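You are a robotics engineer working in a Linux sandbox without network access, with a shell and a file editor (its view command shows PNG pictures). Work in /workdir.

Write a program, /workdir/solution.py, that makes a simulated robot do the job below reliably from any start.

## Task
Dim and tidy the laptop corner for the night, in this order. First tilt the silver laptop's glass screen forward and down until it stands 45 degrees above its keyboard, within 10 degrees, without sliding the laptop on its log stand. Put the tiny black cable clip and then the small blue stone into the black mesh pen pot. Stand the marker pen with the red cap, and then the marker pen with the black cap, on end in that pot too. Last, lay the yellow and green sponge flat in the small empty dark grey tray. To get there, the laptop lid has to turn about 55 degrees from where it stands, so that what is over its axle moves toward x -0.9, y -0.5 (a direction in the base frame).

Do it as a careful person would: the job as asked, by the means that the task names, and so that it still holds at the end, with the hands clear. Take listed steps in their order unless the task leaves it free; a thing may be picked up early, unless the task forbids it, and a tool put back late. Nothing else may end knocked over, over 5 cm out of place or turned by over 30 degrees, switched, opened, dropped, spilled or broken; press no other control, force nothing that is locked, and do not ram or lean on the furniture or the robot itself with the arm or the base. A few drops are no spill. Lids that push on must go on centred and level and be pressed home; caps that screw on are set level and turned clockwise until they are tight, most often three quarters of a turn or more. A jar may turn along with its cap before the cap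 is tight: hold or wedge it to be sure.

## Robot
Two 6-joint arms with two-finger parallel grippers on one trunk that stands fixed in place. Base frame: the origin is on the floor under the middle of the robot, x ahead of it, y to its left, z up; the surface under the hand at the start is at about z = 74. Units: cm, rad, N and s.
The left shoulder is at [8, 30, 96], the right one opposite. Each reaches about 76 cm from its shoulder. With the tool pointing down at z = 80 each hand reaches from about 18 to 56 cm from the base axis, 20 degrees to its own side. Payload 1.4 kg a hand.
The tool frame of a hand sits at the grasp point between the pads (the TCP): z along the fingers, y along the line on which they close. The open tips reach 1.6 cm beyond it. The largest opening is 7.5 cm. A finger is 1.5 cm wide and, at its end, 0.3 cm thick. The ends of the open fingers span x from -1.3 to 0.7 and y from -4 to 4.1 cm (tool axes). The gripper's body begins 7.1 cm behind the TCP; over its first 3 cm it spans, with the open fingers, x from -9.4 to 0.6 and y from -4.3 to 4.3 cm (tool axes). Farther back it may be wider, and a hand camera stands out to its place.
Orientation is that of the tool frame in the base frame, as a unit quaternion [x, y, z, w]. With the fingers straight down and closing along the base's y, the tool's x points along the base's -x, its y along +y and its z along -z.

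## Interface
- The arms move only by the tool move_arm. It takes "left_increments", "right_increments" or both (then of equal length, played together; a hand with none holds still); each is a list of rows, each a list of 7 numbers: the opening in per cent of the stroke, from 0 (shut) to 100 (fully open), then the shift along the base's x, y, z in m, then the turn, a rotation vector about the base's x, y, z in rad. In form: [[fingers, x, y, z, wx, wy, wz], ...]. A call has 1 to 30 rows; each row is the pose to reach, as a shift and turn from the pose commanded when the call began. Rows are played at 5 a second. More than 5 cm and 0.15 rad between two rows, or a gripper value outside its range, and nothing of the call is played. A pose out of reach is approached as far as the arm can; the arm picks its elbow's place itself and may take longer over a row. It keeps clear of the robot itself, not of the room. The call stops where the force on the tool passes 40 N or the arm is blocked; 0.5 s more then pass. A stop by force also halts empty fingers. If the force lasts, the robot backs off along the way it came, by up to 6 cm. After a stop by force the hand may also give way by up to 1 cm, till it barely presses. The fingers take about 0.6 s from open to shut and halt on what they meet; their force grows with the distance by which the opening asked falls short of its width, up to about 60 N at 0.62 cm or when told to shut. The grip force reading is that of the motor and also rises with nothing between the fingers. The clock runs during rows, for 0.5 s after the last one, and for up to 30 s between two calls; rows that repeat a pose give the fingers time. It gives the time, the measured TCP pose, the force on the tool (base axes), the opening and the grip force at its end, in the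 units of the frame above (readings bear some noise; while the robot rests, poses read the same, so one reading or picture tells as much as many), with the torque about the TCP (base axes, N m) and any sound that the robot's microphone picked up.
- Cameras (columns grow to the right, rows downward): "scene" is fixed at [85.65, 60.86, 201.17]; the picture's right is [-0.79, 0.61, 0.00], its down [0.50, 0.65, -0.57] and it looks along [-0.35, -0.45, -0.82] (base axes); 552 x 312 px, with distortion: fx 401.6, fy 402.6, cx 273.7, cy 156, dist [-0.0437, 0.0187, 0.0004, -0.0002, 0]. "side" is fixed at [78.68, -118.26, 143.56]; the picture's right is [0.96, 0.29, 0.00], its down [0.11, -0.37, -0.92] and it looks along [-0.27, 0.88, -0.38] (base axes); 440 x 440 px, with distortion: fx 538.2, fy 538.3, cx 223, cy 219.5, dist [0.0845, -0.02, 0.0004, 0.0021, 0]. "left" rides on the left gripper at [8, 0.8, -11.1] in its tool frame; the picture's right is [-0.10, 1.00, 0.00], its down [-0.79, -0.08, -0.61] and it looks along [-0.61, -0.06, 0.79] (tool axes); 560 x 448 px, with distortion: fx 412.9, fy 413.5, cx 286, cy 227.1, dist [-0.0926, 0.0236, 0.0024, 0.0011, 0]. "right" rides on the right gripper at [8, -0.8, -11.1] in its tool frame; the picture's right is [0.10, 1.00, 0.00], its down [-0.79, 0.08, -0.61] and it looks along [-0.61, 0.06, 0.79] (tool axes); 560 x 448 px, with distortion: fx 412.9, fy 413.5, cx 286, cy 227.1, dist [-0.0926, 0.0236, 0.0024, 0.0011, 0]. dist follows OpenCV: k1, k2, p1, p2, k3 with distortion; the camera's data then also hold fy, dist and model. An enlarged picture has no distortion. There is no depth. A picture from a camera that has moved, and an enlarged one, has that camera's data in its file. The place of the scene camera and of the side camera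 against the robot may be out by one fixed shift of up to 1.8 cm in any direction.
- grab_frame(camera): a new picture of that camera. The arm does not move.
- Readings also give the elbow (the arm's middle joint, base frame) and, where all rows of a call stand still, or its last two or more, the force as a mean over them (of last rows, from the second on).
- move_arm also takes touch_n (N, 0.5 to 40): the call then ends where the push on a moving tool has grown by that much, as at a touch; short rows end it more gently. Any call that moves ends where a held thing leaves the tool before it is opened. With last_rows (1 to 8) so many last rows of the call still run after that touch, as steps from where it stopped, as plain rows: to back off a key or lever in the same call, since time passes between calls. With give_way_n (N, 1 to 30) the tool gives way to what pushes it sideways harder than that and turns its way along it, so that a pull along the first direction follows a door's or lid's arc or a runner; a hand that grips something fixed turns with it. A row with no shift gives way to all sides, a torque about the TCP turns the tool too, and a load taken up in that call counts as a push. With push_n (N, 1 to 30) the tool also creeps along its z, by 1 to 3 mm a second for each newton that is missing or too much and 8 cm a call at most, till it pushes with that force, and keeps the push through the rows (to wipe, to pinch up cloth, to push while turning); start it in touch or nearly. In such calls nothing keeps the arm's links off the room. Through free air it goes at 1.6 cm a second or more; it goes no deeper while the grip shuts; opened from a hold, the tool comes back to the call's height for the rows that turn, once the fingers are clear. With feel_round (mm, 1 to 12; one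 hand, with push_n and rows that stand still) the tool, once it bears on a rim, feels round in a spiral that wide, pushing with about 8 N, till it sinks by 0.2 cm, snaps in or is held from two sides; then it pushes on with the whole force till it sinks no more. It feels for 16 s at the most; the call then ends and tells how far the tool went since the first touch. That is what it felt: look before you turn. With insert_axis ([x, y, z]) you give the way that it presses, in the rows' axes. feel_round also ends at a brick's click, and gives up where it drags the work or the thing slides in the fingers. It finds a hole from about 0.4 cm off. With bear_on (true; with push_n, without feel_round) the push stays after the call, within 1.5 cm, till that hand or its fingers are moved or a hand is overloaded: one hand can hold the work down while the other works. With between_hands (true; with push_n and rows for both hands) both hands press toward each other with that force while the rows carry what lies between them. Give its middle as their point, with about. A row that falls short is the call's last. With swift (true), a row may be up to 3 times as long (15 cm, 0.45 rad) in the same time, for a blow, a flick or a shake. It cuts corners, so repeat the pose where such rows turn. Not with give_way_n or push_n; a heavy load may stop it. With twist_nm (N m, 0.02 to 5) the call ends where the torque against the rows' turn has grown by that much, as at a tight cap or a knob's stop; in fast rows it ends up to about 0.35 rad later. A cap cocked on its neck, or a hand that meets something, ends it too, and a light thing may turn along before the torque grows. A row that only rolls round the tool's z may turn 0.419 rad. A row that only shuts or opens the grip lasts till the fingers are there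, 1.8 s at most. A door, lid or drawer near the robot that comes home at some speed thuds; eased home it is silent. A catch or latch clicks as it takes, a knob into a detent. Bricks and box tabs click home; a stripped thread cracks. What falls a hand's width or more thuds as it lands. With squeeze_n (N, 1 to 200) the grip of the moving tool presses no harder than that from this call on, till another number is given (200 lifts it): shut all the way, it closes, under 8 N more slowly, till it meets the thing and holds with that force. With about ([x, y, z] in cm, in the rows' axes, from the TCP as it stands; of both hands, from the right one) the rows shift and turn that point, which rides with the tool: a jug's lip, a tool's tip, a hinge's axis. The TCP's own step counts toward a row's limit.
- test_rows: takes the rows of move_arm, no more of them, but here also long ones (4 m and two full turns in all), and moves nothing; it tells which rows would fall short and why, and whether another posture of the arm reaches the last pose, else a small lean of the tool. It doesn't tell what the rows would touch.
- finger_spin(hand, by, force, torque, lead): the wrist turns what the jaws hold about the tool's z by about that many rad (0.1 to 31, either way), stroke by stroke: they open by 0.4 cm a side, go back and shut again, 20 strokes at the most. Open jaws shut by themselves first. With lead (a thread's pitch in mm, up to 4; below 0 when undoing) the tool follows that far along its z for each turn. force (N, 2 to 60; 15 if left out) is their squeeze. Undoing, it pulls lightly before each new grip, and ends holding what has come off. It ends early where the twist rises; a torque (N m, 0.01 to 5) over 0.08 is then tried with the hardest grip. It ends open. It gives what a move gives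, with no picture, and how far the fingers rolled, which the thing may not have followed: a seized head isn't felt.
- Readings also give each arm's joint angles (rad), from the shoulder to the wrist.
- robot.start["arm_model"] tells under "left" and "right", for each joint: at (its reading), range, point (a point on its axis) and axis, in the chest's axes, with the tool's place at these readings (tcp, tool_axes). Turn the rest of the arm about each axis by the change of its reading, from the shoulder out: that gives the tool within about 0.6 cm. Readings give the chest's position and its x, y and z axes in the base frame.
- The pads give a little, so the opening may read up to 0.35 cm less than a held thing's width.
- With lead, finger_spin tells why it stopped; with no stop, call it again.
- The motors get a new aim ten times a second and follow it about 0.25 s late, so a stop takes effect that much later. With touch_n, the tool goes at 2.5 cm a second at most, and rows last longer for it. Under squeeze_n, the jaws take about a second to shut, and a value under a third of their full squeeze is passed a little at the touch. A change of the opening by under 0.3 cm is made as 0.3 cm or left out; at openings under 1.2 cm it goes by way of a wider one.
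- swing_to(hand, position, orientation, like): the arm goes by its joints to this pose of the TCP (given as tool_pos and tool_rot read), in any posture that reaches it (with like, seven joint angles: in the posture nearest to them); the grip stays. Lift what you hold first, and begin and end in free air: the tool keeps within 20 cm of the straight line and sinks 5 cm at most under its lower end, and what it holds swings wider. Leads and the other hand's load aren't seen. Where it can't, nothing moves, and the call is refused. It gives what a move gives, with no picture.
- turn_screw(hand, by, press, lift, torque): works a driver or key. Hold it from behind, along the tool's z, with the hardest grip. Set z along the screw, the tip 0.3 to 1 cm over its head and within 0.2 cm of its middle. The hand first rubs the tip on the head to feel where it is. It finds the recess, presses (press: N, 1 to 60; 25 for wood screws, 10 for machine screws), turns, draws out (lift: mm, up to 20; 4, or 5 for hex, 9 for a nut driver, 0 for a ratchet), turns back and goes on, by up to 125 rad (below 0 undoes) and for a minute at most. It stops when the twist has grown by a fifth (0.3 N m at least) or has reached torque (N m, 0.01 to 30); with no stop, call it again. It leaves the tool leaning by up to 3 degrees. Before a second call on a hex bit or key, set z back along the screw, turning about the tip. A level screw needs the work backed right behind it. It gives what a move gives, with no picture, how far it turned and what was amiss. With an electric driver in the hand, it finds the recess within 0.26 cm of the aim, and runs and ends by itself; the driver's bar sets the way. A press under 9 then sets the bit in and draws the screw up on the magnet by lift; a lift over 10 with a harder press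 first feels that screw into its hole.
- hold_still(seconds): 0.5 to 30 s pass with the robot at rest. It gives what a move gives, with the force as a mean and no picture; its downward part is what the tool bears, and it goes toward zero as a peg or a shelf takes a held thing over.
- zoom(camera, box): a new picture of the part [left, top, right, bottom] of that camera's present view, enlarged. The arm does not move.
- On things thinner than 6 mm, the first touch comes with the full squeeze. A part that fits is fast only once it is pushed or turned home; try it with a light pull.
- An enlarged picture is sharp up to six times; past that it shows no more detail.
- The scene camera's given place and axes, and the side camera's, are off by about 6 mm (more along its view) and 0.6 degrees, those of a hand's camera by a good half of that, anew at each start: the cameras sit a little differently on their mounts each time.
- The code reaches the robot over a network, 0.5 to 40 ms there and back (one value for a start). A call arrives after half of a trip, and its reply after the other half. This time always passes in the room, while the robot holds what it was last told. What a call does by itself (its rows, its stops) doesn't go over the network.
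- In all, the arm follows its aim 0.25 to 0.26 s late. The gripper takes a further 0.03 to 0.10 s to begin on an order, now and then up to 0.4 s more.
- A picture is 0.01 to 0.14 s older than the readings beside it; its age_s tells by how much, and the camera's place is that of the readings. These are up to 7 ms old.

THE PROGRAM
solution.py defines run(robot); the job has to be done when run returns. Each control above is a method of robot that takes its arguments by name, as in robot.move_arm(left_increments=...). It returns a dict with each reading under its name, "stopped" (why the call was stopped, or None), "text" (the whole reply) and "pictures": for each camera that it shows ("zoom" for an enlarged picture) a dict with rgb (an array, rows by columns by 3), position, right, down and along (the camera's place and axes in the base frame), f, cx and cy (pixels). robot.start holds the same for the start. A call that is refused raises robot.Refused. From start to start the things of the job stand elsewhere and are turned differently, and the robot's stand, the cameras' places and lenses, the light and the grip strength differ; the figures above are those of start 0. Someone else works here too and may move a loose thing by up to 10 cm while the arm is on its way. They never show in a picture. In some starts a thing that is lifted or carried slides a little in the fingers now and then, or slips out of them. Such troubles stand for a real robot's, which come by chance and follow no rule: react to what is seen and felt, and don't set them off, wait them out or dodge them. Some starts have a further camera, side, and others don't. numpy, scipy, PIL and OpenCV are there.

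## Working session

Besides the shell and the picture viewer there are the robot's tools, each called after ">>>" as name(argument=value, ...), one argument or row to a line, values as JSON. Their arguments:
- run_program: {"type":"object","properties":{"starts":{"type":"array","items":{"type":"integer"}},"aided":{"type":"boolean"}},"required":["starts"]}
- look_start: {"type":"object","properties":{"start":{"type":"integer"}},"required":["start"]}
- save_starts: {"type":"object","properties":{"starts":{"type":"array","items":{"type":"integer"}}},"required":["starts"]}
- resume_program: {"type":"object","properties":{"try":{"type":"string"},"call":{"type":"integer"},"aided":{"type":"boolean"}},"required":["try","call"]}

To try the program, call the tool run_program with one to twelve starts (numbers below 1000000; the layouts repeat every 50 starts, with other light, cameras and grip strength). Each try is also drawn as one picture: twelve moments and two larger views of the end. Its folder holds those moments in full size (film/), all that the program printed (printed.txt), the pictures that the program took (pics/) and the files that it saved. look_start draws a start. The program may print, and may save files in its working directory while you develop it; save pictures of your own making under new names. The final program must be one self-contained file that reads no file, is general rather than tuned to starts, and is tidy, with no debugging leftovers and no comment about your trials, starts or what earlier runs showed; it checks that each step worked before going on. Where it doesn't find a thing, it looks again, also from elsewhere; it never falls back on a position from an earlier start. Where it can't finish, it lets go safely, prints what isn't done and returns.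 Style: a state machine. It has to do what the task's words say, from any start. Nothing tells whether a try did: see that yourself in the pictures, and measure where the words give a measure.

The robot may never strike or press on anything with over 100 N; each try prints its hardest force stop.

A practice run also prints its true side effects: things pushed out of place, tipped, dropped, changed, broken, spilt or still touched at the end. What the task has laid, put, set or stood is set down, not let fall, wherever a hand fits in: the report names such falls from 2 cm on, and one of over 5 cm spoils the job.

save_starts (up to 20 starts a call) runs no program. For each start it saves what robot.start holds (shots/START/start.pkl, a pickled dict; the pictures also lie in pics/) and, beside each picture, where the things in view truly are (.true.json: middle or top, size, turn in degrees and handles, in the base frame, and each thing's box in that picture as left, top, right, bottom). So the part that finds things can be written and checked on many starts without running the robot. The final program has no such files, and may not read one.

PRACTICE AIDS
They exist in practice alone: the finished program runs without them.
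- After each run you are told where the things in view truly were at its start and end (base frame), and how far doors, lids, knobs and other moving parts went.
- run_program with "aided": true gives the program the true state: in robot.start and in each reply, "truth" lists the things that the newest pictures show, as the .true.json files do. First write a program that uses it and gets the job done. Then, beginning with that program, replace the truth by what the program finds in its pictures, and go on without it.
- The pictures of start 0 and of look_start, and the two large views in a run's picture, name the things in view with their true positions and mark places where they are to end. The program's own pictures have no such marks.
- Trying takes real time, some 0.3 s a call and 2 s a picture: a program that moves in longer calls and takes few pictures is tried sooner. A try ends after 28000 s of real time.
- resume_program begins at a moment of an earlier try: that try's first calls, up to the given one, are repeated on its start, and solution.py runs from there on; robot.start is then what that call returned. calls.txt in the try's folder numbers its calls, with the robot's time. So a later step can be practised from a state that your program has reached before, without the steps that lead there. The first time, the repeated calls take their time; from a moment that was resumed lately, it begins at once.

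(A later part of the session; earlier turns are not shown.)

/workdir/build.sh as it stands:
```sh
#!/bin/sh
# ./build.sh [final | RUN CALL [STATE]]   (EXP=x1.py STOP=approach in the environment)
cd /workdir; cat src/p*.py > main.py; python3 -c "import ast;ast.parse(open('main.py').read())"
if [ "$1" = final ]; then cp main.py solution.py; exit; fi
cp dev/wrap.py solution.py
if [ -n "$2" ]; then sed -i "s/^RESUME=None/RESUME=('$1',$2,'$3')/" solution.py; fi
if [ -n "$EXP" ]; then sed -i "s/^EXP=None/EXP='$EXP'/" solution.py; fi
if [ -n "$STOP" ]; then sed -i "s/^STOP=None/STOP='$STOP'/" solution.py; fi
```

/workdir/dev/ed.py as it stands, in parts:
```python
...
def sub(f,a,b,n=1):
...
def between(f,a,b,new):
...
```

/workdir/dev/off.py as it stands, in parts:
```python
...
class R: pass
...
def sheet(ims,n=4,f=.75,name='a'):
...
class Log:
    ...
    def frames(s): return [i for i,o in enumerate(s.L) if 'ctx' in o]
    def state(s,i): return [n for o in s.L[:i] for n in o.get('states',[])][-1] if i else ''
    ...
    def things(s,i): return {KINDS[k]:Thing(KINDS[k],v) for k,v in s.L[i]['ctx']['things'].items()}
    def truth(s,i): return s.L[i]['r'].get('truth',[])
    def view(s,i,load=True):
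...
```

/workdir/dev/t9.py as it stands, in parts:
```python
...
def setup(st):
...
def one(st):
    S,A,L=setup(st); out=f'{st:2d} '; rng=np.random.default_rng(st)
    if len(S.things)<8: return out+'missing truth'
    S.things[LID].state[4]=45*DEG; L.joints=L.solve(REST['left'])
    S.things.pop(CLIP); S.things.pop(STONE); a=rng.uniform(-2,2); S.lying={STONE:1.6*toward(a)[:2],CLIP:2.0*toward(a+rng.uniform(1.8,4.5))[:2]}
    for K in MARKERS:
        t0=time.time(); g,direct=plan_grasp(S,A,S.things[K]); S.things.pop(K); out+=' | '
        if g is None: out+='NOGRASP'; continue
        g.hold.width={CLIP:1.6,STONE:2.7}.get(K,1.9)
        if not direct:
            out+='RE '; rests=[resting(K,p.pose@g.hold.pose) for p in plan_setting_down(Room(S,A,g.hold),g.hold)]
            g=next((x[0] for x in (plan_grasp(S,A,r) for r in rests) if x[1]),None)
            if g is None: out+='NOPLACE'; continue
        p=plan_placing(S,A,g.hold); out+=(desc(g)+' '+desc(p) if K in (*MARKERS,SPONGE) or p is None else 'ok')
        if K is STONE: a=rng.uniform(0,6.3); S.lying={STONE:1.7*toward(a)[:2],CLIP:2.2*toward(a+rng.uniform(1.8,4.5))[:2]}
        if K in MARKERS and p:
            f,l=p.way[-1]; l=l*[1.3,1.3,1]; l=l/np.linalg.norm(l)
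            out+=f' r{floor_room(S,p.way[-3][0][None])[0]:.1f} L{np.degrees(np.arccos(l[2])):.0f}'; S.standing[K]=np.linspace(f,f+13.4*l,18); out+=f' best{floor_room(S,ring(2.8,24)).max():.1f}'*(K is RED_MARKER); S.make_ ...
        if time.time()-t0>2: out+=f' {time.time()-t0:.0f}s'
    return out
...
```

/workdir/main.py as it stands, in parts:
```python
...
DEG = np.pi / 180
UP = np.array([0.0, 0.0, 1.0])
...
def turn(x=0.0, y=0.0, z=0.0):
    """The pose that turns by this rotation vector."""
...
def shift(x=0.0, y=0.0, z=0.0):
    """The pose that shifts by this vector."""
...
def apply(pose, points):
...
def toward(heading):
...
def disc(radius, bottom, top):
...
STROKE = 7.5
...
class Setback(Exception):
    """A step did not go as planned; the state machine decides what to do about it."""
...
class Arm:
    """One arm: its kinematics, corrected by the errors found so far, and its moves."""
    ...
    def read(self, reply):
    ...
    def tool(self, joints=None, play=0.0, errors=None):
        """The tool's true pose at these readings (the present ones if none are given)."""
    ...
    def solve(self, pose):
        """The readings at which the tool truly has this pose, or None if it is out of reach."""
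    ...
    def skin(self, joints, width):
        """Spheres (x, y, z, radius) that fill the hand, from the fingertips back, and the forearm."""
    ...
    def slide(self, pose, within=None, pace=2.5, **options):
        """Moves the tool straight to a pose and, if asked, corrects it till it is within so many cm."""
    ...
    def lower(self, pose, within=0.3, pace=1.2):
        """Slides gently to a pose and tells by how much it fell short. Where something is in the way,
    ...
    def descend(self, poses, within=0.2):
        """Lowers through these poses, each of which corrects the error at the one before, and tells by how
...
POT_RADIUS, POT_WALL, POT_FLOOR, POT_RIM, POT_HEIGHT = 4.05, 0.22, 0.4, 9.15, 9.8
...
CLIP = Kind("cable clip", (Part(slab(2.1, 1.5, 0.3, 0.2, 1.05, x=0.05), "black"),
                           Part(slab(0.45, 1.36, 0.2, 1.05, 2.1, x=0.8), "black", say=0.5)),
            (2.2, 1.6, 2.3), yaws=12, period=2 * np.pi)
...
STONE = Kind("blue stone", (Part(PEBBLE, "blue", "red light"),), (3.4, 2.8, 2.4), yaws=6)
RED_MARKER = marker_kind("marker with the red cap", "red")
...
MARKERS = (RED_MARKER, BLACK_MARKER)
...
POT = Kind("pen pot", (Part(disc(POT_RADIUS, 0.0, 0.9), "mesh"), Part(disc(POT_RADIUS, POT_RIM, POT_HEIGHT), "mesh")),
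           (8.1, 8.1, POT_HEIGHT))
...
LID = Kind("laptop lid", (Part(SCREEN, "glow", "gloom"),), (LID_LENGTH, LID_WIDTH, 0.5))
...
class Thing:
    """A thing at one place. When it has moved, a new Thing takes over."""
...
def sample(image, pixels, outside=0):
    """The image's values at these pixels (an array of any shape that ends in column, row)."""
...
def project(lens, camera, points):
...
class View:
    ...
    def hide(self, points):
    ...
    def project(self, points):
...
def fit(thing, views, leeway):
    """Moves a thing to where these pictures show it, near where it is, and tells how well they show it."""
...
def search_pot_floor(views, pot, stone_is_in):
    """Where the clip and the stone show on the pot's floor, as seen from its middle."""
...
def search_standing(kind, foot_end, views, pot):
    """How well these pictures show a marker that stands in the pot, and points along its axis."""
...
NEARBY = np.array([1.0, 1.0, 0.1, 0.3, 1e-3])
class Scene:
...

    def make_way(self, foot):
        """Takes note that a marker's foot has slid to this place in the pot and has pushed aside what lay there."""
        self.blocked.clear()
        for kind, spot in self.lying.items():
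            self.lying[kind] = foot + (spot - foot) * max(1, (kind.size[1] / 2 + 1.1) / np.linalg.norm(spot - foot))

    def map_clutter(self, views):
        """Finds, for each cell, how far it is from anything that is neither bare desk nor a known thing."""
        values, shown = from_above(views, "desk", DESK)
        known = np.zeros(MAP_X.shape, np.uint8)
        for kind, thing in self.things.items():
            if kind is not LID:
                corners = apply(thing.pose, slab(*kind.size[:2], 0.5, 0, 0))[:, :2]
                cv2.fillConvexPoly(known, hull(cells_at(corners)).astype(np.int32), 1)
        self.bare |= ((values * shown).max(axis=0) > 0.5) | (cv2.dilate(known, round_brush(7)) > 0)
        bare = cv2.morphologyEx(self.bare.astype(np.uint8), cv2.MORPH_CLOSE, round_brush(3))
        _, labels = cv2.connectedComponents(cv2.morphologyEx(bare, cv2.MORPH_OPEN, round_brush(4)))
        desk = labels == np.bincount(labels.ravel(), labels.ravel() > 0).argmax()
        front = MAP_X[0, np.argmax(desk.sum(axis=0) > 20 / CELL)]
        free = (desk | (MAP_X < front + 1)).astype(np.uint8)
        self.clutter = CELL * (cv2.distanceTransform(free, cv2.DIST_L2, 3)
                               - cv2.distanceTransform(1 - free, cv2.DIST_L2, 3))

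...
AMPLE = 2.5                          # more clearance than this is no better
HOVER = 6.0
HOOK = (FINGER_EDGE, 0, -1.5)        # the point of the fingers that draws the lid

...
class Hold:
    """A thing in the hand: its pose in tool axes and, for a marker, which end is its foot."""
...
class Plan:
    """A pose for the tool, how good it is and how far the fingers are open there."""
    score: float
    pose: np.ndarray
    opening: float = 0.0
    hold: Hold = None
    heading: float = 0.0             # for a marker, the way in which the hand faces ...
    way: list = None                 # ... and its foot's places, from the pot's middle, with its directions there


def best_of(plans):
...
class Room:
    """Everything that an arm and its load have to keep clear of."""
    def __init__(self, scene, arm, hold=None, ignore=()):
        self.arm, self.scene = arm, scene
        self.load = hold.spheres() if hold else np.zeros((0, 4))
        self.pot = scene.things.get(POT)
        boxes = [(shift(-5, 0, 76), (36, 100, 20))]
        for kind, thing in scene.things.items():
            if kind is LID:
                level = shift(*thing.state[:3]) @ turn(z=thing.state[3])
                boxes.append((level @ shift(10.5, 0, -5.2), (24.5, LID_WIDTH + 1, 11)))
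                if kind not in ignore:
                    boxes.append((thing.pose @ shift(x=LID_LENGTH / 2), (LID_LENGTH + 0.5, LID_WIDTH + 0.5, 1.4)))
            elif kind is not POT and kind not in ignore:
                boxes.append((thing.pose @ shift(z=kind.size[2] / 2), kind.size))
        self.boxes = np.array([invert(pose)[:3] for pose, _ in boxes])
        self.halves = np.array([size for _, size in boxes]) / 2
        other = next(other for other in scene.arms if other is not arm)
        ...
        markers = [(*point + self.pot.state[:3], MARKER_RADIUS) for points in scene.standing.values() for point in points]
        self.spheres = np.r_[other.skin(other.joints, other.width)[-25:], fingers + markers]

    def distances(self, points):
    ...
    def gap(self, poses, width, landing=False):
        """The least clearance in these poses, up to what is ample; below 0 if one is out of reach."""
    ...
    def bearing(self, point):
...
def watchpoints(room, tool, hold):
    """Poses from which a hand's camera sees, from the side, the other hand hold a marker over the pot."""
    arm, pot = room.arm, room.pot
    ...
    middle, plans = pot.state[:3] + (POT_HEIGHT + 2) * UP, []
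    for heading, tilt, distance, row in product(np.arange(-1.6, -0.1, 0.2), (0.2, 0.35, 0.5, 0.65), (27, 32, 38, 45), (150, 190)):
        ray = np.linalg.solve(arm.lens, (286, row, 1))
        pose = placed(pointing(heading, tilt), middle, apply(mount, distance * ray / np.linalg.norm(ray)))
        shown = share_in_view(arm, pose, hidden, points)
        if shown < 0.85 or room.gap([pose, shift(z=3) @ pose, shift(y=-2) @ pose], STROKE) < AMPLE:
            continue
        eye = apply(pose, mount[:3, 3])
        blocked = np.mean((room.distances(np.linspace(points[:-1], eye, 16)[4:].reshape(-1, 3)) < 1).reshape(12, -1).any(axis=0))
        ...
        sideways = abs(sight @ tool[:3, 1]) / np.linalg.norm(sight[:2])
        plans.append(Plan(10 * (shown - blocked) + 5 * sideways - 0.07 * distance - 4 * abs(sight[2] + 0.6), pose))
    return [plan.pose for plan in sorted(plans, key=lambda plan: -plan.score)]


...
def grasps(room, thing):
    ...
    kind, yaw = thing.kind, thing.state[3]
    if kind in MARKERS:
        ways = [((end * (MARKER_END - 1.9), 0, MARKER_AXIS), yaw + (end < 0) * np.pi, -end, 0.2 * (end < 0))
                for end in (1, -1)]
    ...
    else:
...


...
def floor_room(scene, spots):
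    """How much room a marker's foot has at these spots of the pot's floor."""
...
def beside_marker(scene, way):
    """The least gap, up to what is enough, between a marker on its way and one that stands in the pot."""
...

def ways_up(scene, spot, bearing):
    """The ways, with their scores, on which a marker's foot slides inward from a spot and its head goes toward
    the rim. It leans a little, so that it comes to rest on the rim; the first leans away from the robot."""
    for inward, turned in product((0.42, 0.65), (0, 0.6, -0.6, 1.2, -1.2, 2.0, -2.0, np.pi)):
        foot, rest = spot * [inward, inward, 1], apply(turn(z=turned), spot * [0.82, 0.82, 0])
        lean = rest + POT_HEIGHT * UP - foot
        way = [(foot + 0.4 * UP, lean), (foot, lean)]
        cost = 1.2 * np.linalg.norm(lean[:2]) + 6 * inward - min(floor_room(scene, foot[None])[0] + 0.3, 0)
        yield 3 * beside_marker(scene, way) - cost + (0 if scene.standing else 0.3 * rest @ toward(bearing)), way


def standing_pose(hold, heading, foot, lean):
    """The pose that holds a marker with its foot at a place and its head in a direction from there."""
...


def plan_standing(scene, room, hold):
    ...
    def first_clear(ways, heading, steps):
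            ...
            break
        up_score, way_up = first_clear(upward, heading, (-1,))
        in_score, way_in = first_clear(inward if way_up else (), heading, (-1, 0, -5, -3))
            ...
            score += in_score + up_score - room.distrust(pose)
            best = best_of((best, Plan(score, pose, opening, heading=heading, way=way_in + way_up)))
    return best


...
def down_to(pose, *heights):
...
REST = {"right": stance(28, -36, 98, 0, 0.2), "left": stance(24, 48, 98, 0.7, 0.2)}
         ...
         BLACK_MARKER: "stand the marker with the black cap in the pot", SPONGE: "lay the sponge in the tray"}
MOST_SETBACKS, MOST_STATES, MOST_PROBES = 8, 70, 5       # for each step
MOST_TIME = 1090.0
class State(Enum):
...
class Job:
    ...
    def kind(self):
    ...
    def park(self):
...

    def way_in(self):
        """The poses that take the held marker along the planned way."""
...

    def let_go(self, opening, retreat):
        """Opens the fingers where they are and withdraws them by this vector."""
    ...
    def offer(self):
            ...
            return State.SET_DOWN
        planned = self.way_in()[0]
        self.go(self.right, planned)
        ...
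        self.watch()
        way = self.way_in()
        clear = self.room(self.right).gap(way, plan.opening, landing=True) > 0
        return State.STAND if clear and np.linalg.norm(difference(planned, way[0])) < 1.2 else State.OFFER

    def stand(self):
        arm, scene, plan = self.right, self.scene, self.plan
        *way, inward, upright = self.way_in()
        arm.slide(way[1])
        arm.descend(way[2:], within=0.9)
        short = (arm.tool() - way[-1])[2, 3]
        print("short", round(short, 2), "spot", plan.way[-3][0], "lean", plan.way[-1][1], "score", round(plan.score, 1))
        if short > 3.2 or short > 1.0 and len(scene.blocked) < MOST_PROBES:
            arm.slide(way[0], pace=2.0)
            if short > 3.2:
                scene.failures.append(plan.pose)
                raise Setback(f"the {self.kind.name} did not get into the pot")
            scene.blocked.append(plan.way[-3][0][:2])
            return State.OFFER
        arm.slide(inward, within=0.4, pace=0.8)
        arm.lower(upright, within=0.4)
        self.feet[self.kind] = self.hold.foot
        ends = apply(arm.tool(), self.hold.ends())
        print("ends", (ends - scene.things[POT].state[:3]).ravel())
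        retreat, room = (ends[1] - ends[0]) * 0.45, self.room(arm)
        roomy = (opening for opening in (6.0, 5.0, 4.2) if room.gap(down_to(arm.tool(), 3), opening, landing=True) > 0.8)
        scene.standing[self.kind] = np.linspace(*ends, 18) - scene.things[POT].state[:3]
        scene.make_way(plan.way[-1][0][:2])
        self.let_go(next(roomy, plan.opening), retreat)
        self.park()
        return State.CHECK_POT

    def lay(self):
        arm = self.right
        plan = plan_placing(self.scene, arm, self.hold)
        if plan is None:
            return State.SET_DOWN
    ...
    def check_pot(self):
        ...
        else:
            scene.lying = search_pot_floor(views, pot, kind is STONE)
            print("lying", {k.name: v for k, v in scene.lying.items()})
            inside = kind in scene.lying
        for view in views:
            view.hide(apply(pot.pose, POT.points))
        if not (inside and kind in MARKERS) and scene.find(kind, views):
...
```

```bash
cd /workdir/dev && cat calls.py | head -30; python3 calls.py 032_start14 186 193; python3 calls.py 032_start14 138 148; cat t42.py; sed -n 135,235p ../src/p3_vision.py
```

```text
from off import *
L=pickle.load(open(f'/workdir/runs/{sys.argv[1]}/log.pkl','rb')); a,b=int(sys.argv[2]),int(sys.argv[3])
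for i,o in enumerate(L):
    if not a<=i<=b: continue
    r=o['r']
    if o['name']=='move_arm':
        s='left' if 'left_increments' in o['args'] else 'right'; rows=np.array(o['args'][s+'_increments'])
        print(i,s[0],len(rows),'g%.0f'%rows[-1,0],rows[-1,1:4]*100,{k:v for k,v in o['args'].items() if 'incr' not in k} or '','->',np.array(r[s+'_tool_pos']),'w',r[s+'_width'],'F',np.array(r[s+'_ft_force']),(r['stopped'] or '')[:90],o.get('states',''))
    else: print(i,o['name'],o.get('states',''))
186 r 16 g0 [ 0.67 -0.98 12.25]  -> [ 62.44 -12.03 100.44] w 1.87 F [-1.7 -0.6 -1.6]  ['offer']
187 r 12 g0 [-5.52  0.86  1.31]  -> [ 59.32 -10.93 101.49] w 1.87 F [ 4.1  2.1 -0.7]  
188 grab_frame ['stand']
189 r 8 g0 [-1.9  -0.46 -2.17]  -> [ 59.31 -10.95 101.36] w 1.87 F [ 2.3  0.9 -0.9]  
190 r 9 g0 [-1.94 -0.48 -2.73] {'touch_n': 18.0} -> [ 59.31 -10.95 101.36] w 1.87 F [ 2.3  1.4 -0.2]  
191 r 8 g0 [1.56 0.15 2.2 ]  -> [ 60.5  -10.78 104.1 ] w 1.87 F [-3.1 -2.  -1.2]  
192 r 11 g0 [-3.53 -0.64 -2.82]  -> [ 59.58 -10.91 103.09] w 1.87 F [ 6.7  3.5 -0.1]  ['recover']
193 l 27 g100 [-19.69  43.69  -6.29]  -> [23.9  48.09 98.18] w 7.45 F [1.5 1.1 2.1]  
138 grab_frame ['stand']
139 r 5 g0 [ 0.45 -0.83 -1.11]  -> [ 59.47 -13.55 101.7 ] w 1.87 F [-0.5  0.8  1.8]  
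140 r 6 g0 [-0.22  0.76 -1.66] {'touch_n': 18.0} -> [ 59.34 -13.13 100.01] w 1.87 F [ 0.7 -1.4  3. ]  
141 r 6 g0 [ 0.17 -0.87 -1.84] {'touch_n': 18.0} -> [ 59.49 -13.7   98.21] w 1.87 F [0.2 0.1 1.9]  
142 r 6 g0 [-0.23  0.93 -1.91] {'touch_n': 18.0} -> [ 59.38 -13.12  96.37] w 1.87 F [ 0.5 -1.4  1.8]  
143 r 6 g0 [-0.63  0.85 -2.36] {'touch_n': 18.0} -> [ 58.73 -12.17  93.98] w 1.87 F [-0.3 -0.5  1.8]  
144 r 6 g0 [-0.68  0.25 -2.73] {'touch_n': 18.0} -> [ 58.09 -11.89  91.21] w 1.87 F [-1.3 -0.5  1.3]  
145 r 6 g0 [-0.   -0.07 -1.95] {'touch_n': 18.0} -> [ 58.5  -11.69  90.45] w 1.87 F [-0.8 -0.1  3.6]  
146 r 5 g0 [-0.54 -0.43 -1.35] {'touch_n': 18.0} -> [ 58.53 -11.82  90.36] w 1.87 F [-1.  -1.1  4.4]  
147 r 5 g0 [1.16 0.27 3.46]  -> [ 58.59 -11.9   90.6 ] w 1.87 F [-0.5  0.  -0.9]  
148 r 14 g0 [ 0.54 -1.37 12.13]  -> [ 59.08 -13.39 101.73] w 1.87 F [ 0.1  0.3 -3.6]  ['offer']
# floor estimates after the stone vs truth, with crops
from off import *
import re
ims=[]
for d in sys.argv[1:]:
    G=Log(d); F=[i for i in G.frames() if G.state(i)=='check_pot' and 'blue stone' not in G.L[i]['ctx']['things'] and 'marker with the red cap' in G.L[i]['ctx']['things']][-2:]
    V=[G.view(i) for i in F]; pot=G.things(F[0])[POT]; fit(pot,V,NEARBY); est=search_pot_floor(V,pot,True)
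    T={}
    for i in F:
        for t in G.truth(i):
            if 'centre' in t: T[t['name']]=t
    if 'cable clip' not in T or 'blue stone' not in T: print(d,'no truth'); continue
    s=d
    for K in(STONE,CLIP):
        t=T[K.name]; tr=(np.array(t['centre'])-T['pen pot']['centre'])[:2]; s+=f" {K.name[-5:]} true {tr} t{t['tilt']} err {np.linalg.norm(est[K]-tr) if K in est else -1:.1f}"
    print(s)
    for v in V:
        g=np.dstack([*np.meshgrid(np.linspace(4.5,-4.5,180),np.linspace(4.5,-4.5,180))][::-1]+[np.full((180,180),1.2)])+pot.state[:3]
        im=np.clip(255*(sample(v.rgb,v.project(g))[:,:,::-1]/255)**.7*1.5,0,255).astype(np.uint8)
        for K in(STONE,CLIP):
            tr=(np.array(T[K.name]['centre'])-T['pen pot']['centre'])[:2]; cv2.circle(im,tuple((90-20*tr[::-1]).astype(int).tolist()),2,(0,255,0),-1)
            if K in est: cv2.circle(im,tuple((90-20*est[K][::-1]).astype(int).tolist()),2,(0,0,255),-1)
        ims.append(im)
sheet(ims,6,1)


def sample(image, pixels, outside=0):
    """The image's values at these pixels (an array of any shape that ends in column, row)."""
    flat = np.clip(pixels.reshape(len(pixels), -1, 2), -9, 9999).astype(np.float32)
    values = cv2.remap(image, flat[..., 0], flat[..., 1], cv2.INTER_LINEAR, borderValue=outside)
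    return values.reshape(pixels.shape[:-1] + image.shape[2:])


def slope(image):
    smooth = cv2.GaussianBlur(image, (0, 0), 1.2)
    return np.dstack([cv2.Sobel(smooth, -1, *order) / 8 for order in ((1, 0), (0, 1))])


def hull(pixels):
    return cv2.convexHull(np.clip(pixels, -5000, 5000).astype(np.float32))


def round_brush(radius):
    return cv2.getStructuringElement(cv2.MORPH_ELLIPSE, (2 * radius + 1,) * 2)


def project(lens, camera, points):
    local = apply(invert(camera), points)
    return local[..., :2] / np.maximum(local[..., 2:], 1.0) * lens.diagonal()[:2] + lens[:2, 2]


def along_hull(points, pixels):
    """Evenly spread points on the outline of a convex part, and the outline's normals there."""
    start = cv2.convexHull(pixels.astype(np.float32), returnPoints=False)[:, 0]
    end = np.roll(start, -1)
    sides = pixels[end] - pixels[start]
    lengths = np.linalg.norm(sides, axis=1) + 1e-6
    way = np.r_[0, np.cumsum(lengths)]
    count = int(np.clip(way[-1] / 6, 14, 100))
    spots = (np.arange(count) + 0.5) * way[-1] / count
    side = np.searchsorted(way, spots) - 1
    share = ((spots - way[side]) / lengths[side])[:, None]
    normals = sides[side, ::-1] * [1, -1] / lengths[side, None]
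    return points[start[side]] * (1 - share) + points[end[side]] * share, normals


def silhouette(arm, camera, parts, margin):
    """The pixels that these convex parts cover, with a margin."""
    mask = np.zeros(arm.picture_size, np.uint8)
    for part in parts:
        cv2.fillConvexPoly(mask, hull(project(arm.lens, camera, part)).astype(np.int32), 1)
    return cv2.dilate(mask, round_brush(margin)).astype(np.float32)


def hand_parts(width):
    """The fingers and the gripper's body as convex parts in tool axes."""
    fingers = [[(x, side * (width / 2 + y), z) for z, edge, thick in pair
                for x in (edge, FINGER_EDGE) for y in (0, thick)]
               for side in (-1, 1) for pair in zip(FINGER, FINGER[1:])]
    return [*fingers, list(product((-9.7, FINGER_EDGE), (-6, 6), (-5.9, -8)))]


def hand_mask(arm, width, load=()):
    """The pixels that the hand and its load (convex parts in tool axes) may hide."""
    mask = silhouette(arm, arm.camera_mount(), (*hand_parts(width), *load), int(6 + 30 * arm.mount_leeway))
    mask[:3] = mask[-3:] = mask[:, :3] = mask[:, -3:] = 1
    return mask


class View:
    """A picture of a hand's camera, with its colours taken relative to the desk's."""

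    def __init__(self, arm, picture, load=()):
        self.arm, self.joints, self.width, self.load = arm, arm.joints, arm.width, load
        self.play = np.zeros(6)
        self.outlines = {}
        self.maps = {}
        self.reset()
        rgb = cv2.undistort(picture["rgb"], arm.lens, np.array(picture.get("dist", np.zeros(5)), float))
        self.rgb = cv2.GaussianBlur(rgb, (0, 0), 1.0)
        self.desk_colour = arm.desk_colour = self.find_desk_colour()

    def reset(self):
        """Takes the camera's place and the hidden pixels from the arm's present calibration."""
        values = np.r_[self.arm.errors, self.play]
        self.camera, self.motion = self.locate(values), derivative(self.locate, values)
        self.hidden = hand_mask(self.arm, self.width, self.load)

    def locate(self, values):
        errors, play = values[:ARM_ERRORS], values[ARM_ERRORS:]
        return self.arm.tool(self.joints, play, errors) @ self.arm.camera_mount(errors)

    def hide(self, points):
        self.hidden = np.maximum(self.hidden, silhouette(self.arm, self.camera, [points], 5))

    def project(self, points):
        return project(self.arm.lens, self.camera, points)

    def rays(self, pixels):
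        return np.c_[pixels, np.ones(len(pixels))] @ np.linalg.inv(self.arm.lens).T @ self.camera[:3, :3].T

    def find_desk_colour(self):
        rows, columns = 4 * np.array(np.nonzero(self.hidden[::4, ::4] == 0))
        rays = self.rays(np.c_[columns, rows])
        spots = self.camera[:3, 3] + rays * (DESK - self.camera[2, 3]) / np.minimum(rays[:, 2:], -0.01)
```

```bash
cd /workdir/dev && python3 - <<'E'
from off import *
G=Log('032_start14')
for i in range(185,194):
    r=G.L[i]['r']
    if 'right_joint angles' in r: print(i,np.array(r['right_joint angles']),np.array(r['left_tool_pos']),np.array(r['left_joint angles']),r['text'][:330].replace('\n',' ') if i in(187,189) else '')
E
```

```text
185 [ 0.41  0.67  0.    1.68 -0.31  1.96  0.31] [ 43.3    4.53 104.69] [ 0.58  0.46  0.    1.01  1.18  1.46 -0.24] 
186 [0.39 0.57 0.   1.3  0.26 1.93 0.3 ] [ 43.3    4.53 104.68] [ 0.58  0.46  0.    1.01  1.18  1.46 -0.24] 
187 [ 0.55  0.47  0.    1.74 -0.44  2.4   0.27] [ 43.31   4.53 104.68] [ 0.58  0.46  0.    1.01  1.18  1.46 -0.24] time: 494.8 left_tool_pos: [43.31, 4.53, 104.68] left_tool_rot: [0.399, 0.883, -0.096, 0.229] left_ft_force: [-1.3, 0.7, 0.0] left_ft_torque: [0.01, 0.04, 0.01] left_width: 7.45 left_finger_force: 0.0 left_joint angles: [0.579, 0.464, 0.0, 1.012, 1.175, 1.457, -0.241] left_elbow: [17.49, 22.41, 119.61] right_tool_pos: [59.32, -1
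189 [ 0.55  0.47  0.    1.74 -0.44  2.4   0.27] [ 43.32   4.5  104.67] [ 0.58  0.46  0.    1.01  1.18  1.46 -0.24] time: 497.2 left_tool_pos: [43.32, 4.5, 104.67] left_tool_rot: [0.399, 0.883, -0.096, 0.229] left_ft_force: [-0.4, 0.9, -0.2] left_ft_torque: [0.01, 0.07, 0.0] left_width: 7.45 left_finger_force: 0.0 left_joint angles: [0.579, 0.464, 0.0, 1.012, 1.175, 1.457, -0.241] left_elbow: [17.6, 22.38, 119.61] right_tool_pos: [59.31, -10.
190 [ 0.55  0.47  0.    1.74 -0.44  2.4   0.27] [ 43.32   4.5  104.67] [ 0.58  0.46  0.    1.01  1.18  1.46 -0.24] 
191 [ 0.52  0.46  0.    1.55 -0.14  2.3   0.3 ] [ 43.32   4.5  104.67] [ 0.58  0.46  0.    1.01  1.18  1.46 -0.24] 
192 [ 0.54  0.45  0.    1.68 -0.33  2.37  0.27] [ 43.32   4.5  104.67] [ 0.58  0.46  0.    1.01  1.18  1.46 -0.24] 
193 [ 0.54  0.45  0.    1.68 -0.33  2.37  0.27] [23.9  48.09 98.18] [-0.78 -0.11  0.    1.91  1.12  1.56 -0.12] 
```

```bash
cd /workdir/dev && python3 - <<'E'
from off import *
import glob
G=Log('032_start14')
rb=R(); rb.start=G.L[0]['r']; A=Arm(rb,'right'); L=Arm(rb,'left')
for i in (186,187,189,191,192):
    r=G.L[i]['r']; A.read(r); L.read(r); a=A.skin(A.joints,A.width); l=L.skin(L.joints,L.width)
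    d=np.linalg.norm(a[:,None,:3]-l[:,:3],axis=2)-a[:,3:]-l[:,3]; k=np.unravel_index(d.argmin(),d.shape); print(i,round(d.min(),1),k,len(a),a[k[0]],l[k[1]],r['text'][-200:] if i==189 else '')
# least gap between the arms in other runs while watching
for d in sorted(glob.glob('../runs/02[67]_*')+glob.glob('../runs/032_*')):
    G=Log(d.split('/')[-1]); m=99
    for o in G.L:
        r=o['r']
        if 'right_joint angles' in r:
            A.read(r); L.read(r); a=A.skin(A.joints,A.width); l=L.skin(L.joints,L.width); m=min(m,(np.linalg.norm(a[:,None,:3]-l[:,:3],axis=2)-a[:,3:]-l[:,3]).min())
    print(d[8:],round(m,1),end='; ')
E
```

```text
186 7.4 (np.int64(89), np.int64(56)) 95 [ 44.45 -14.38 116.53   4.  ] [ 42.48  -2.15 114.22   1.23] 
187 1.8 (np.int64(88), np.int64(42)) 95 [ 43.95  -6.84 108.1    4.  ] [ 42.35  -1.78 112.54   1.1 ] 
189 1.9 (np.int64(88), np.int64(42)) 95 [ 43.95  -6.84 107.96   4.  ] [ 42.35  -1.78 112.54   1.1 ] er arm; short by 0.5 cm and 0.017 rad)
right joints allow a turn about the tool's z of: [1.745, 0.0]
chest position: [0.02, 0.01, 95.99]
chest axes: [[1.0, 0.0, 0.0], [0.0, 1.0, 0.0], [0.0, 0.0, 1.0]]
191 1.4 (np.int64(88), np.int64(56)) 95 [ 45.63  -7.57 112.19   4.  ] [ 42.48  -2.15 114.22   1.23] 
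192 1.1 (np.int64(88), np.int64(42)) 95 [ 44.31  -7.14 110.12   4.  ] [ 42.35  -1.78 112.54   1.1 ] 
026_start10 9.6; Traceback (most recent call last):
  File "<stdin>", line 10, in <module>
  File "/workdir/dev/off.py", line 66, in __init__
    s.L=pickle.load(open(f'/workdir/runs/{d}/log.pkl','rb')); s.rb=R(); s.rb.start=s.L[0]['r']
                    ~~~~^^^^^^^^^^^^^^^^^^^^^^^^^^^^^^^^^^^
FileNotFoundError: [Errno 2] No such file or directory: '/workdir/runs/026_start22/log.pkl'
```

```bash
cd /workdir/dev && cat off.py | sed -n 55,110p; cat > t52.py <<'E'
# floor estimates after the red marker vs truth, with crops
from off import *
import glob,os
ims=[]
for d in sorted(sum([glob.glob(f'../runs/{a}*') for a in sys.argv[1:]],[])):
    if not os.path.exists(d+'/log.pkl'): continue
    d=d.split('/')[-1]
    G=Log(d); F=[i for i in G.frames() if G.state(i)=='check_pot' and 'marker with the red cap' not in G.L[i]['ctx']['things'] and 'marker with the black cap' in G.L[i]['ctx']['things']][-2:]
    if not F: continue
    V=[G.view(i) for i in F]; pot=G.things(F[0])[POT]; fit(pot,V,NEARBY)
    q,pts=max((search_standing(RED_MARKER,e,V,pot) for e in(1,-1)),key=lambda x:x[0])
    for v in V: v.hide((pts[:, None] + disc(0.6, 0, 0)).reshape(-1, 3))
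    est=search_pot_floor(V,pot,True)
    T={}
    for i in range(F[-1]+1):
        for t in G.truth(i):
            if 'centre' in t: T[t['name']]=t
        for t in G.truth(i):
            if t['name'] in('cable clip','blue stone') and 'centre' in t: T[t['name']]=dict(t,rel=(np.array(t['centre'])-T['pen pot']['centre'])[:2]) if 'pen pot' in T else t
    s=d
    for K in(STONE,CLIP):
        t=T[K.name]; tr=t['rel']; s+=f" {K.name[-5:]} true {tr} err {np.linalg.norm(est[K]-tr) if K in est else -1:.1f}"
    print(s)
    for v in V:
        g=np.dstack([*np.meshgrid(np.linspace(4.5,-4.5,180),np.linspace(4.5,-4.5,180))][::-1]+[np.full((180,180),1.2)])+pot.state[:3]
        im=np.clip(255*(sample(v.rgb,v.project(g))[:,:,::-1]/255)**.7*1.5,0,255).astype(np.uint8)
        for K in(STONE,CLIP):
            tr=T[K.name]['rel']; cv2.circle(im,tuple((90-20*tr[::-1]).astype(int).tolist()),2,(0,255,0),-1)
            if K in est: cv2.circle(im,tuple((90-20*est[K][::-1]).astype(int).tolist()),2,(0,0,255),-1)
        ims.append(im)
sheet(ims,8,1)
E
python3 t52.py 026 027 032
```

```text
    best=[]
    for f in sorted(glob.glob(f'/workdir/shots/{st}/pics/*.true.json')):
        for t in json.load(open(f))['things']:
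            key=(t['name'],str(t.get('centre',t.get('top'))))
            if key not in [k for k,_ in best]: best.append((key,t))
    sc=json.load(open(f'/workdir/shots/{st}/pics/000_scene.true.json'))['things']
    keys=[(t['name'],str(t.get('centre',t.get('top')))) for t in sc]
    return sc+[t for k,t in best if k not in keys]
KINDS={k.name:k for k in (*DESK_KINDS,LID)}
class Log:
    def __init__(s,d):
        s.L=pickle.load(open(f'/workdir/runs/{d}/log.pkl','rb')); s.rb=R(); s.rb.start=s.L[0]['r']
        if 'origin' in s.L[0]: s.rb.start=pickle.load(open(f'/workdir/runs/{d}/start.pkl','rb')); s.base=s.L[0]['origin'][1]
    def frames(s): return [i for i,o in enumerate(s.L) if 'ctx' in o]
    def state(s,i): return [n for o in s.L[:i] for n in o.get('states',[])][-1] if i else ''
    def hold(s,i):
        h=s.L[i]['ctx']['hold']; return h and Hold(KINDS[h[0]],*h[1:])
    def things(s,i): return {KINDS[k]:Thing(KINDS[k],v) for k,v in s.L[i]['ctx']['things'].items()}
    def truth(s,i): return s.L[i]['r'].get('truth',[])
    def view(s,i,load=True):
        c=s.L[i]['ctx']; a=Arm(s.rb,c['side']); a.mount,a.mount_leeway=c['mount'],c['leeway']; a.calibrate(c['errors'])
        a.read([o for o in s.L[:i] if 'right_width' in o['r']][-1]['r']); h=s.hold(i)
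        return View(a,s.L[i]['r']['pictures'][c['side']],h.parts() if h and load and c['side']=='right' else ())
def raw(v,label='',gain=1.3,gamma=1):
    im=np.clip(255*(v.rgb[:,:,::-1]/255)**gamma*gain,0,255).astype(np.uint8); cv2.putText(im,label,(5,440),0,.8,(0,255,255)); return im
026_start10 stone true [ 0.8 -1.4] err 0.8  clip true [-1.7 -0.4] err 0.8
026_start27 stone true [0.9 1. ] err 0.6  clip true [-2.4  0.1] err 0.4
026_start30 stone true [-1.7  0.6] err 0.1  clip true [ 0.3 -2.4] err 1.0
026_start32 stone true [0.1 1.4] err 0.2  clip true [-2.  -0.9] err 0.5
026_start33 stone true [-0.4 -1.2] err 0.2  clip true [-1.3  2.1] err 0.5
026_start7 stone true [2.  0.1] err 0.5  clip true [-2.2 -0.1] err 0.3
027_start13 stone true [1.8 1. ] err 0.4  clip true [-1.1 -1.7] err 0.9
027_start22 stone true [ 1.1 -1.6] err 0.1  clip true [-0.6  0.3] err 1.2
027_start28 stone true [-0.6 -1.2] err 0.0  clip true [-0.6  2.1] err 2.6
027_start38 stone true [-1.8 -0.2] err 0.2  clip true [ 1.9 -1. ] err 0.6
027_start5 stone true [-0.6  1.3] err 0.5  clip true [ 1.8 -0.8] err 2.6
027_start8 stone true [ 1.5 -0.9] err 0.7  clip true [-1.7 -1. ] err 0.5
032_start11 stone true [1.  0.6] err 0.8  clip true [-1.8  1.6] err 0.2
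032_start14 stone true [0.5 0.8] err 0.7  clip true [-2.1  0.5] err 0.1
032_start17 stone true [0.5 1.6] err 1.1  clip true [0.3 1.2] err 1.1
032_start21 stone true [-0.2  1.4] err 0.4  clip true [-1.8 -1.5] err 0.4
032_start28 stone true [-0.8  1.6] err 0.2  clip true [ 1.5 -2.1] err 0.7
032_start6 stone true [ 0.  -1.4] err 0.2  clip true [-1.8  0.9] err 0.7
```

View /workdir/view/a.png

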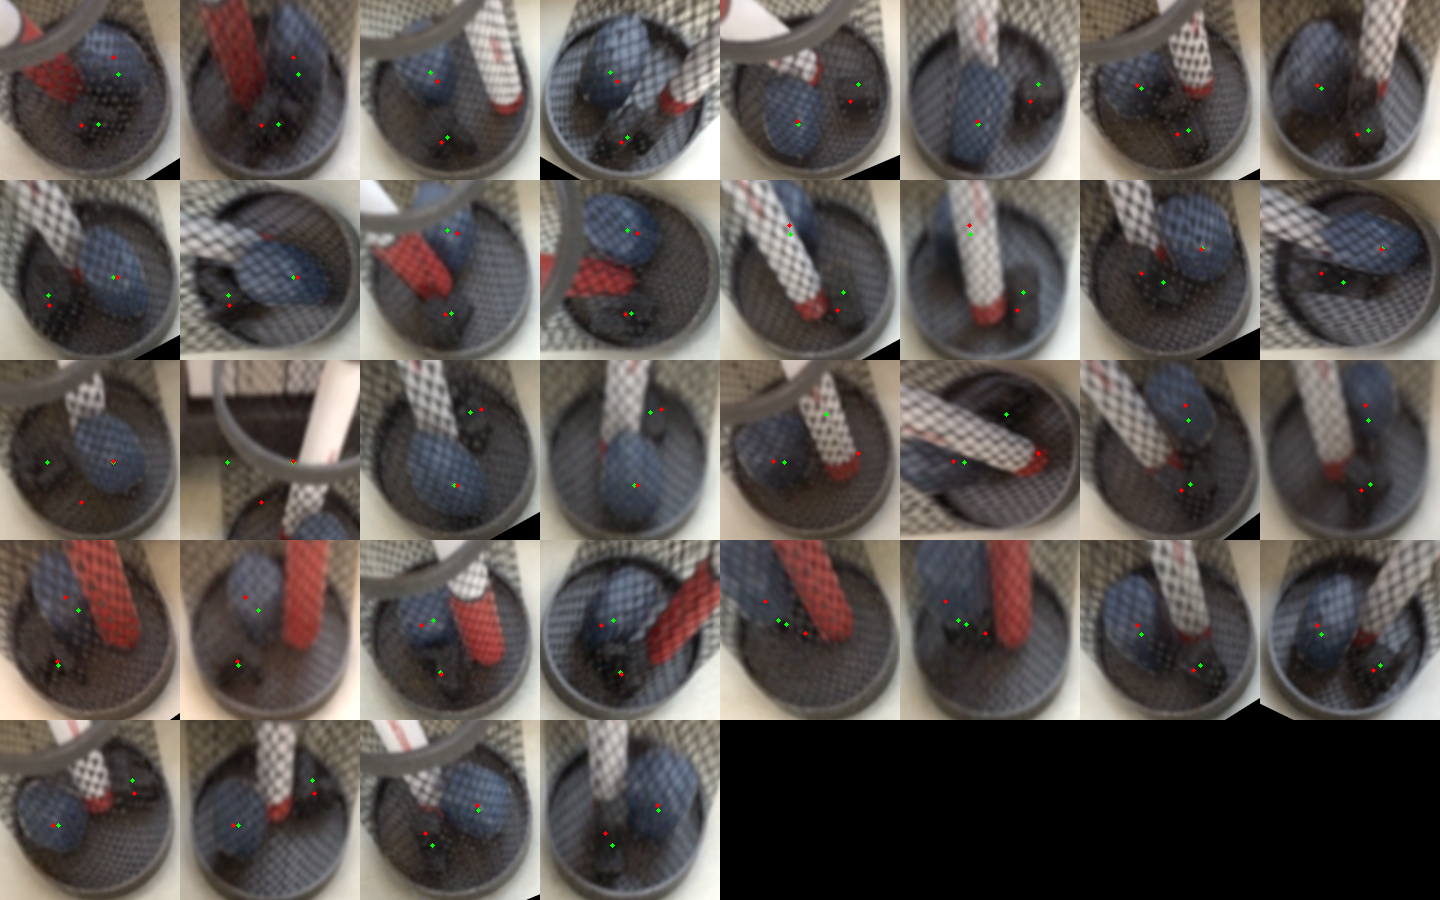

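```bash
cd /workdir && cat dev/ed.py && cp -r src dev/src_v2 && cat > /tmp/e.py <<'E'
from ed import *
sub(P,'''    heading: float = 0.0             # for a marker, the way in which the hand faces ...
    way: list = None                 # ... and its foot's places, from the pot's middle, with its directions there
''','''    heading: float = 0.0             # for a marker, the way in which the hand faces
    way_in: list = None              # its foot's places, from the pot's middle, with its directions there ...
    way_up: list = None              # ... and the same once the foot is down
''')
sub(P,'''        self.spheres = np.r_[other.skin(other.joints, other.width)[-25:], fingers + markers]
''','''        self.spheres = np.r_[other.skin(other.joints, other.width)[-25:], fingers] + [0, 0, 0, ARMS_APART]
        self.spheres = np.vstack([self.spheres, *markers])
''')
sub(P,'''HOVER = 6.0
''','''ARMS_APART = 2.5                     # the robot halts an arm this near to the other
HOVER = 6.0
''')
between(P,'def ways_up(','def standing_pose(','''def ways_up(scene, spot, bearing):
    """The ways, with their scores, on which a marker's foot slides inward from a spot and its head goes toward
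    the rim, where it comes to rest. The first marker sweeps the middle of the floor clear on its way."""
    for inward, turned in product((0.42, 0.65), (0, 0.6, -0.6, 1.2, -1.2, 2.0, -2.0, np.pi)):
        foot, rest = spot * [inward, inward, 1], apply(turn(z=turned), spot * [0.82, 0.82, 0]) + POT_HEIGHT * UP
        swept, lean = foot if scene.standing else spot * [0.12, 0.12, 1], rest - foot
        way = [(swept + 0.4 * UP, lean), (foot + 0.4 * UP, lean), (foot, lean)]
        crowded = -min(floor_room(scene, foot[None])[0] + 0.3, 0) if scene.standing else -0.3 * rest @ toward(bearing)
        yield 3 * beside_marker(scene, way) - 1.2 * np.linalg.norm(lean[:2]) - 6 * inward - crowded, way


''')
sub(P,"first_clear(upward, heading, (-1,))","first_clear(upward, heading, (-1, 0))")
sub(P,"Plan(score, pose, opening, heading=heading, way=way_in + way_up)","Plan(score, pose, opening, None, heading, way_in, way_up)")
between(J,'    def way_in(self):','    def let_go(','''    def along(self, way):
        """The poses that take the held marker along a planned way."""
        middle = self.scene.things[POT].state[:3]
        return [standing_pose(self.hold, self.plan.heading, middle + foot, lean) for foot, lean in way]

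''')
sub(J,"planned = self.way_in()[0]","planned = self.along(plan.way_in)[0]")
sub(J,"way = self.way_in()\n","way = self.along(plan.way_in + plan.way_up)\n")
between(J,'    def stand(self):','    def lay(self):','''    def stand(self):
        """Lowers the marker's foot to the floor. Where it meets the stone or the clip, other spots are tried."""
        arm, scene, plan = self.right, self.scene, self.plan
        way = self.along(plan.way_in)
        arm.slide(way[1])
        arm.descend(way[2:], within=0.9)
        short = (arm.tool() - way[-1])[2, 3]
        print("short", round(short, 2), "spot", plan.way_in[-1][0], "lean", plan.way_up[-1][1], "score", round(plan.score, 1))
        if short > 3.2 or short > 1.0 and len(scene.blocked) < MOST_PROBES:
            arm.slide(way[0], pace=2.0)
            if short > 3.2:
                scene.failures.append(plan.pose)
                raise Setback(f"the {self.kind.name} did not get into the pot")
            scene.blocked.append(plan.way_in[-1][0][:2])
            return State.OFFER
        *inward, upright = (shift(z=short * (short > 1.0)) @ pose for pose in self.along(plan.way_up))
        for pose in inward[bool(scene.standing):]:
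            arm.slide(pose, within=0.4, pace=0.8)
        arm.lower(upright, within=0.4)
        self.feet[self.kind] = self.hold.foot
        ends = apply(arm.tool(), self.hold.ends())
        print("ends", (ends - scene.things[POT].state[:3]).ravel())
        retreat, room = (ends[1] - ends[0]) * 0.45, self.room(arm)
        roomy = (opening for opening in (6.0, 5.0, 4.2) if room.gap(down_to(arm.tool(), 3), opening, landing=True) > 0.8)
        scene.standing[self.kind] = np.linspace(*ends, 18) - scene.things[POT].state[:3]
        scene.blocked.clear()
        self.let_go(next(roomy, plan.opening), retreat)
        self.park()
        return State.CHECK_POT

''')
between(S,'    def make_way(','    def map_clutter(','')
sub(J,'''        if kind in MARKERS:
            for marker, foot''','''        lying = search_pot_floor(views, pot, kind is not CLIP)
        scene.lying.update(lying)
        print("lying", {k.name: v for k, v in scene.lying.items()})
        inside = kind in lying
        if kind in MARKERS:
            for marker, foot''')
sub(J,'''        else:
            scene.lying = search_pot_floor(views, pot, kind is STONE)
            print("lying", {k.name: v for k, v in scene.lying.items()})
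            inside = kind in scene.lying
''','')
sub(J,"MOST_PROBES = 8, 70, 5 ","MOST_PROBES = 8, 70, 4 ")
E
PYTHONPATH=dev python3 /tmp/e.py && ./build.sh && cd dev && sed -i 's/p.way\[-1\]/p.way_up[-1]/; s/p.way\[-3\]/p.way_in[-1]/; s/; S.make_way(f\[:2\])//' t9.py && cat > t53.py <<'E'
# watchpoints over pot places
from t9 import *
for st in (14,0,3):
    S,A,L=setup(st); S.things[LID].state[4]=45*DEG; L.joints=L.solve(REST['left']); lid=S.things[LID].state[:2]; print(st,lid,S.things[POT].state[:2])
    S.things={k:S.things[k] for k in (LID,POT)}
    hold=Hold(RED_MARKER,np.eye(4),1,1.9); hold.pose=shift(4.6,0,2.6)@turn(y=-0.28)@shift(z=-.9)
    for y in (3,-3,-9,-15,-21,-27):
        s=f'y{y:3d}'
        for x in (44,48,52,56,60,63,66,69):
            S.things[POT]=Thing(POT,(x,y,74,0,0)); room=Room(S,A,hold); b=room.bearing(np.array([x,y])); s+=' |'
            for t in (-.5,0,.5):
                p=standing_pose(hold,b+t,np.array([x,y,87.]),UP); j=A.solve(p)
                if j is None: s+=' --'; continue
                A.joints=j; A.width=1.9; s+=' %2d'%len(watchpoints(Room(S,L),p,hold))
        print(s,flush=True)
E
time python3 t53.py
```

```text
G,A,V,S,P,J=('/workdir/src/'+n for n in('p1_geometry.py','p2_arm.py','p3_vision.py','p4_scene.py','p5_plans.py','p6_job.py'))
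def sub(f,a,b,n=1):
    s=open(f).read(); assert s.count(a)>=1,(f,a); open(f,'w').write(s.replace(a,b,n))
def between(f,a,b,new):
    s=open(f).read(); i=s.index(a); j=s.index(b,i+1); open(f,'w').write(s[:i]+new+s[j:])
14 [62.3 27. ] [ 59.2 -13.8]
y  3 | 15 37 56 | 16 36 53 | 11 30 43 |  6 21 30 |  5 15 23 |  2 10 14 |  1  9 12 |  0  4  5
y -3 | 23 50 70 | 17 40 59 | 11 32 47 |  7 24 37 |  3 15 26 |  3 11 20 |  0  7 13 |  0  4  8
y -9 | 27 52 75 | 17 39 61 | 12 31 50 |  8 23 39 |  4 16 30 |  1 10 19 |  1  6 13 |  0  3  8
y-15 | 22 44 68 | 17 39 61 | 10 30 48 |  5 21 35 |  2 12 23 |  2 10 19 |  1  6 13 |  0  3  6
y-21 | 18 38 58 | 12 31 49 |  9 24 37 |  5 14 26 |  3 12 19 |  2  6 10 |  1  5  7 |  0  1  2
y-27 | 10 26 41 |  8 20 33 |  4 15 23 |  3  9 12 |  2  6  9 |  1  3  3 |  0  2  2 |  0  0  0
0 [57.3 22. ] [ 57.4 -14.1]
y  3 |  8 24 37 |  5 19 29 |  7 19 25 |  3 10 14 |  1  7  7 |  1  7  7 |  2  5  5 |  4  5  6
y -3 | 12 31 48 | 10 28 43 |  5 20 30 |  4 14 22 |  1  8 14 |  2  7 10 |  1  4  6 |  0  0  0
y -9 | 16 36 55 |  9 26 42 |  7 21 35 |  3 14 26 |  1  9 19 |  0  4  9 |  0  3  8 |  0  0  2
y-15 | 14 34 57 |  9 26 45 |  5 18 32 |  2 13 24 |  0  6 14 |  0  4 11 |  0  1  3 |  0  1  3
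y-21 | 12 30 50 |  7 24 41 |  4 16 28 |  1  8 17 |  1  6 12 |  0  2  6 |  0  2  3 |  0  0  1
y-27 |  9 25 40 |  5 17 29 |  3 12 20 |  2  8 11 |  0  4  7 |  0  2  2 |  0  1  1 |  0  0  0
3 [57.3 22. ] [ 55.1 -14. ]
y  3 |  8 24 37 |  6 21 31 |  6 18 25 |  3 11 15 |  0  6  6 |  2  7  7 |  2  4  4 |  3  4  4
y -3 | 13 33 50 | 10 28 43 |  5 20 30 |  4 14 22 |  1  8 14 |  1  6  9 |  1  3  5 |  0  0  0
y -9 | 16 37 55 |  9 26 42 |  7 21 35 |  3 14 26 |  1  8 18 |  0  5 10 |  0  3  8 |  0  0  2
y-15 | 14 35 58 |  9 26 45 |  4 17 32 |  2 13 24 |  0  6 15 |  0  5 11 |  0  1  4 |  0  1  3
y-21 | 12 31 51 |  7 24 42 |  5 18 30 |  1  8 18 |  1  6 12 |  0  2  6 |  0  2  3 |  0  0  1
y-27 |  9 25 40 |  5 17 30 |  3 13 21 |  2  8 11 |  0  4  7 |  0  2  2 |  0  1  1 |  0  0  0
real	4m44.334s
user	4m44.205s
sys	0m0.160s
```

```bash
cd /workdir && cat > /tmp/e.py <<'E'
from ed import *
sub(P,'''    for heading, tilt, distance, row in product(np.arange(-1.6, -0.1, 0.2), (0.2, 0.35, 0.5, 0.65), (27, 32, 38, 45), (150, 190)):
''','''    for heading, tilt, distance, row in product(
            np.arange(-1.6, -0.1, 0.2), (0.2, 0.35, 0.5, 0.65, 0.8), (27, 32, 38, 45, 53), (150, 190)):
''')
sub(P,'''        if shown < 0.85 or room.gap([pose, shift(z=3) @ pose, shift(y=-2) @ pose], STROKE) < AMPLE:
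            continue
''','''        gap = room.gap([pose, shift(z=3) @ pose, shift(y=-2) @ pose], STROKE) if shown > 0.85 else 0
        if gap < 1.2:
            continue
''')
sub(P,"+ 5 * sideways - 0.07 * distance","+ 5 * sideways + 2 * gap - 0.07 * distance")
E
PYTHONPATH=dev python3 /tmp/e.py && ./build.sh && cd dev && sed -i 's/for st in (14,0,3)/for st in (0,)/; s/(44,48,52,56,60,63,66,69)/(56,60,63,66,69)/' t53.py && time python3 t53.py & cd /workdir/dev; sleep 3; python3 t50.py 032_start14:135 | head -3; wait
```

```text
offer lying {'blue stone': array([0.47, 0.51]), 'cable clip': array([-2.4,  0.4])} standing {'marker with the red cap': array([[-0.48, -2.  ,  0.8 ],
       [ 0.19, -1.86, 13.42]])} pot [ 59.63 -13.4   74.     0.05   0.  ] [[11.05  0.    4.49]
 [-1.87 -0.    0.8 ]]
0 [57.3 22. ] [ 57.4 -14.1]
y  3 | 28 43 47 | 29 40 41 | 27 33 33 | 27 32 32 | 22 25 25
y -3 | 31 48 58 | 26 40 44 | 26 39 42 | 21 29 30 | 17 23 24
y -9 | 35 56 69 | 27 41 51 | 17 33 41 | 17 27 33 | 13 19 22
y-15 | 36 60 76 | 22 38 52 | 18 32 43 | 16 25 34 | 12 20 25
y-21 | 28 50 66 | 23 40 52 | 18 29 39 | 10 23 31 |  7 14 20
y-27 | 27 45 54 | 18 30 39 | 14 24 29 | 12 20 23 |  6 11 13
real	1m16.078s
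user	1m16.041s
sys	0m0.124s
```

```bash
cd /workdir && STOP=sponge ./build.sh 032_start14 99 && grep -n "^RESUME\|^STOP" solution.py
```

```text
7:RESUME=('032_start14',99,'')
8:STOP='sponge'
```

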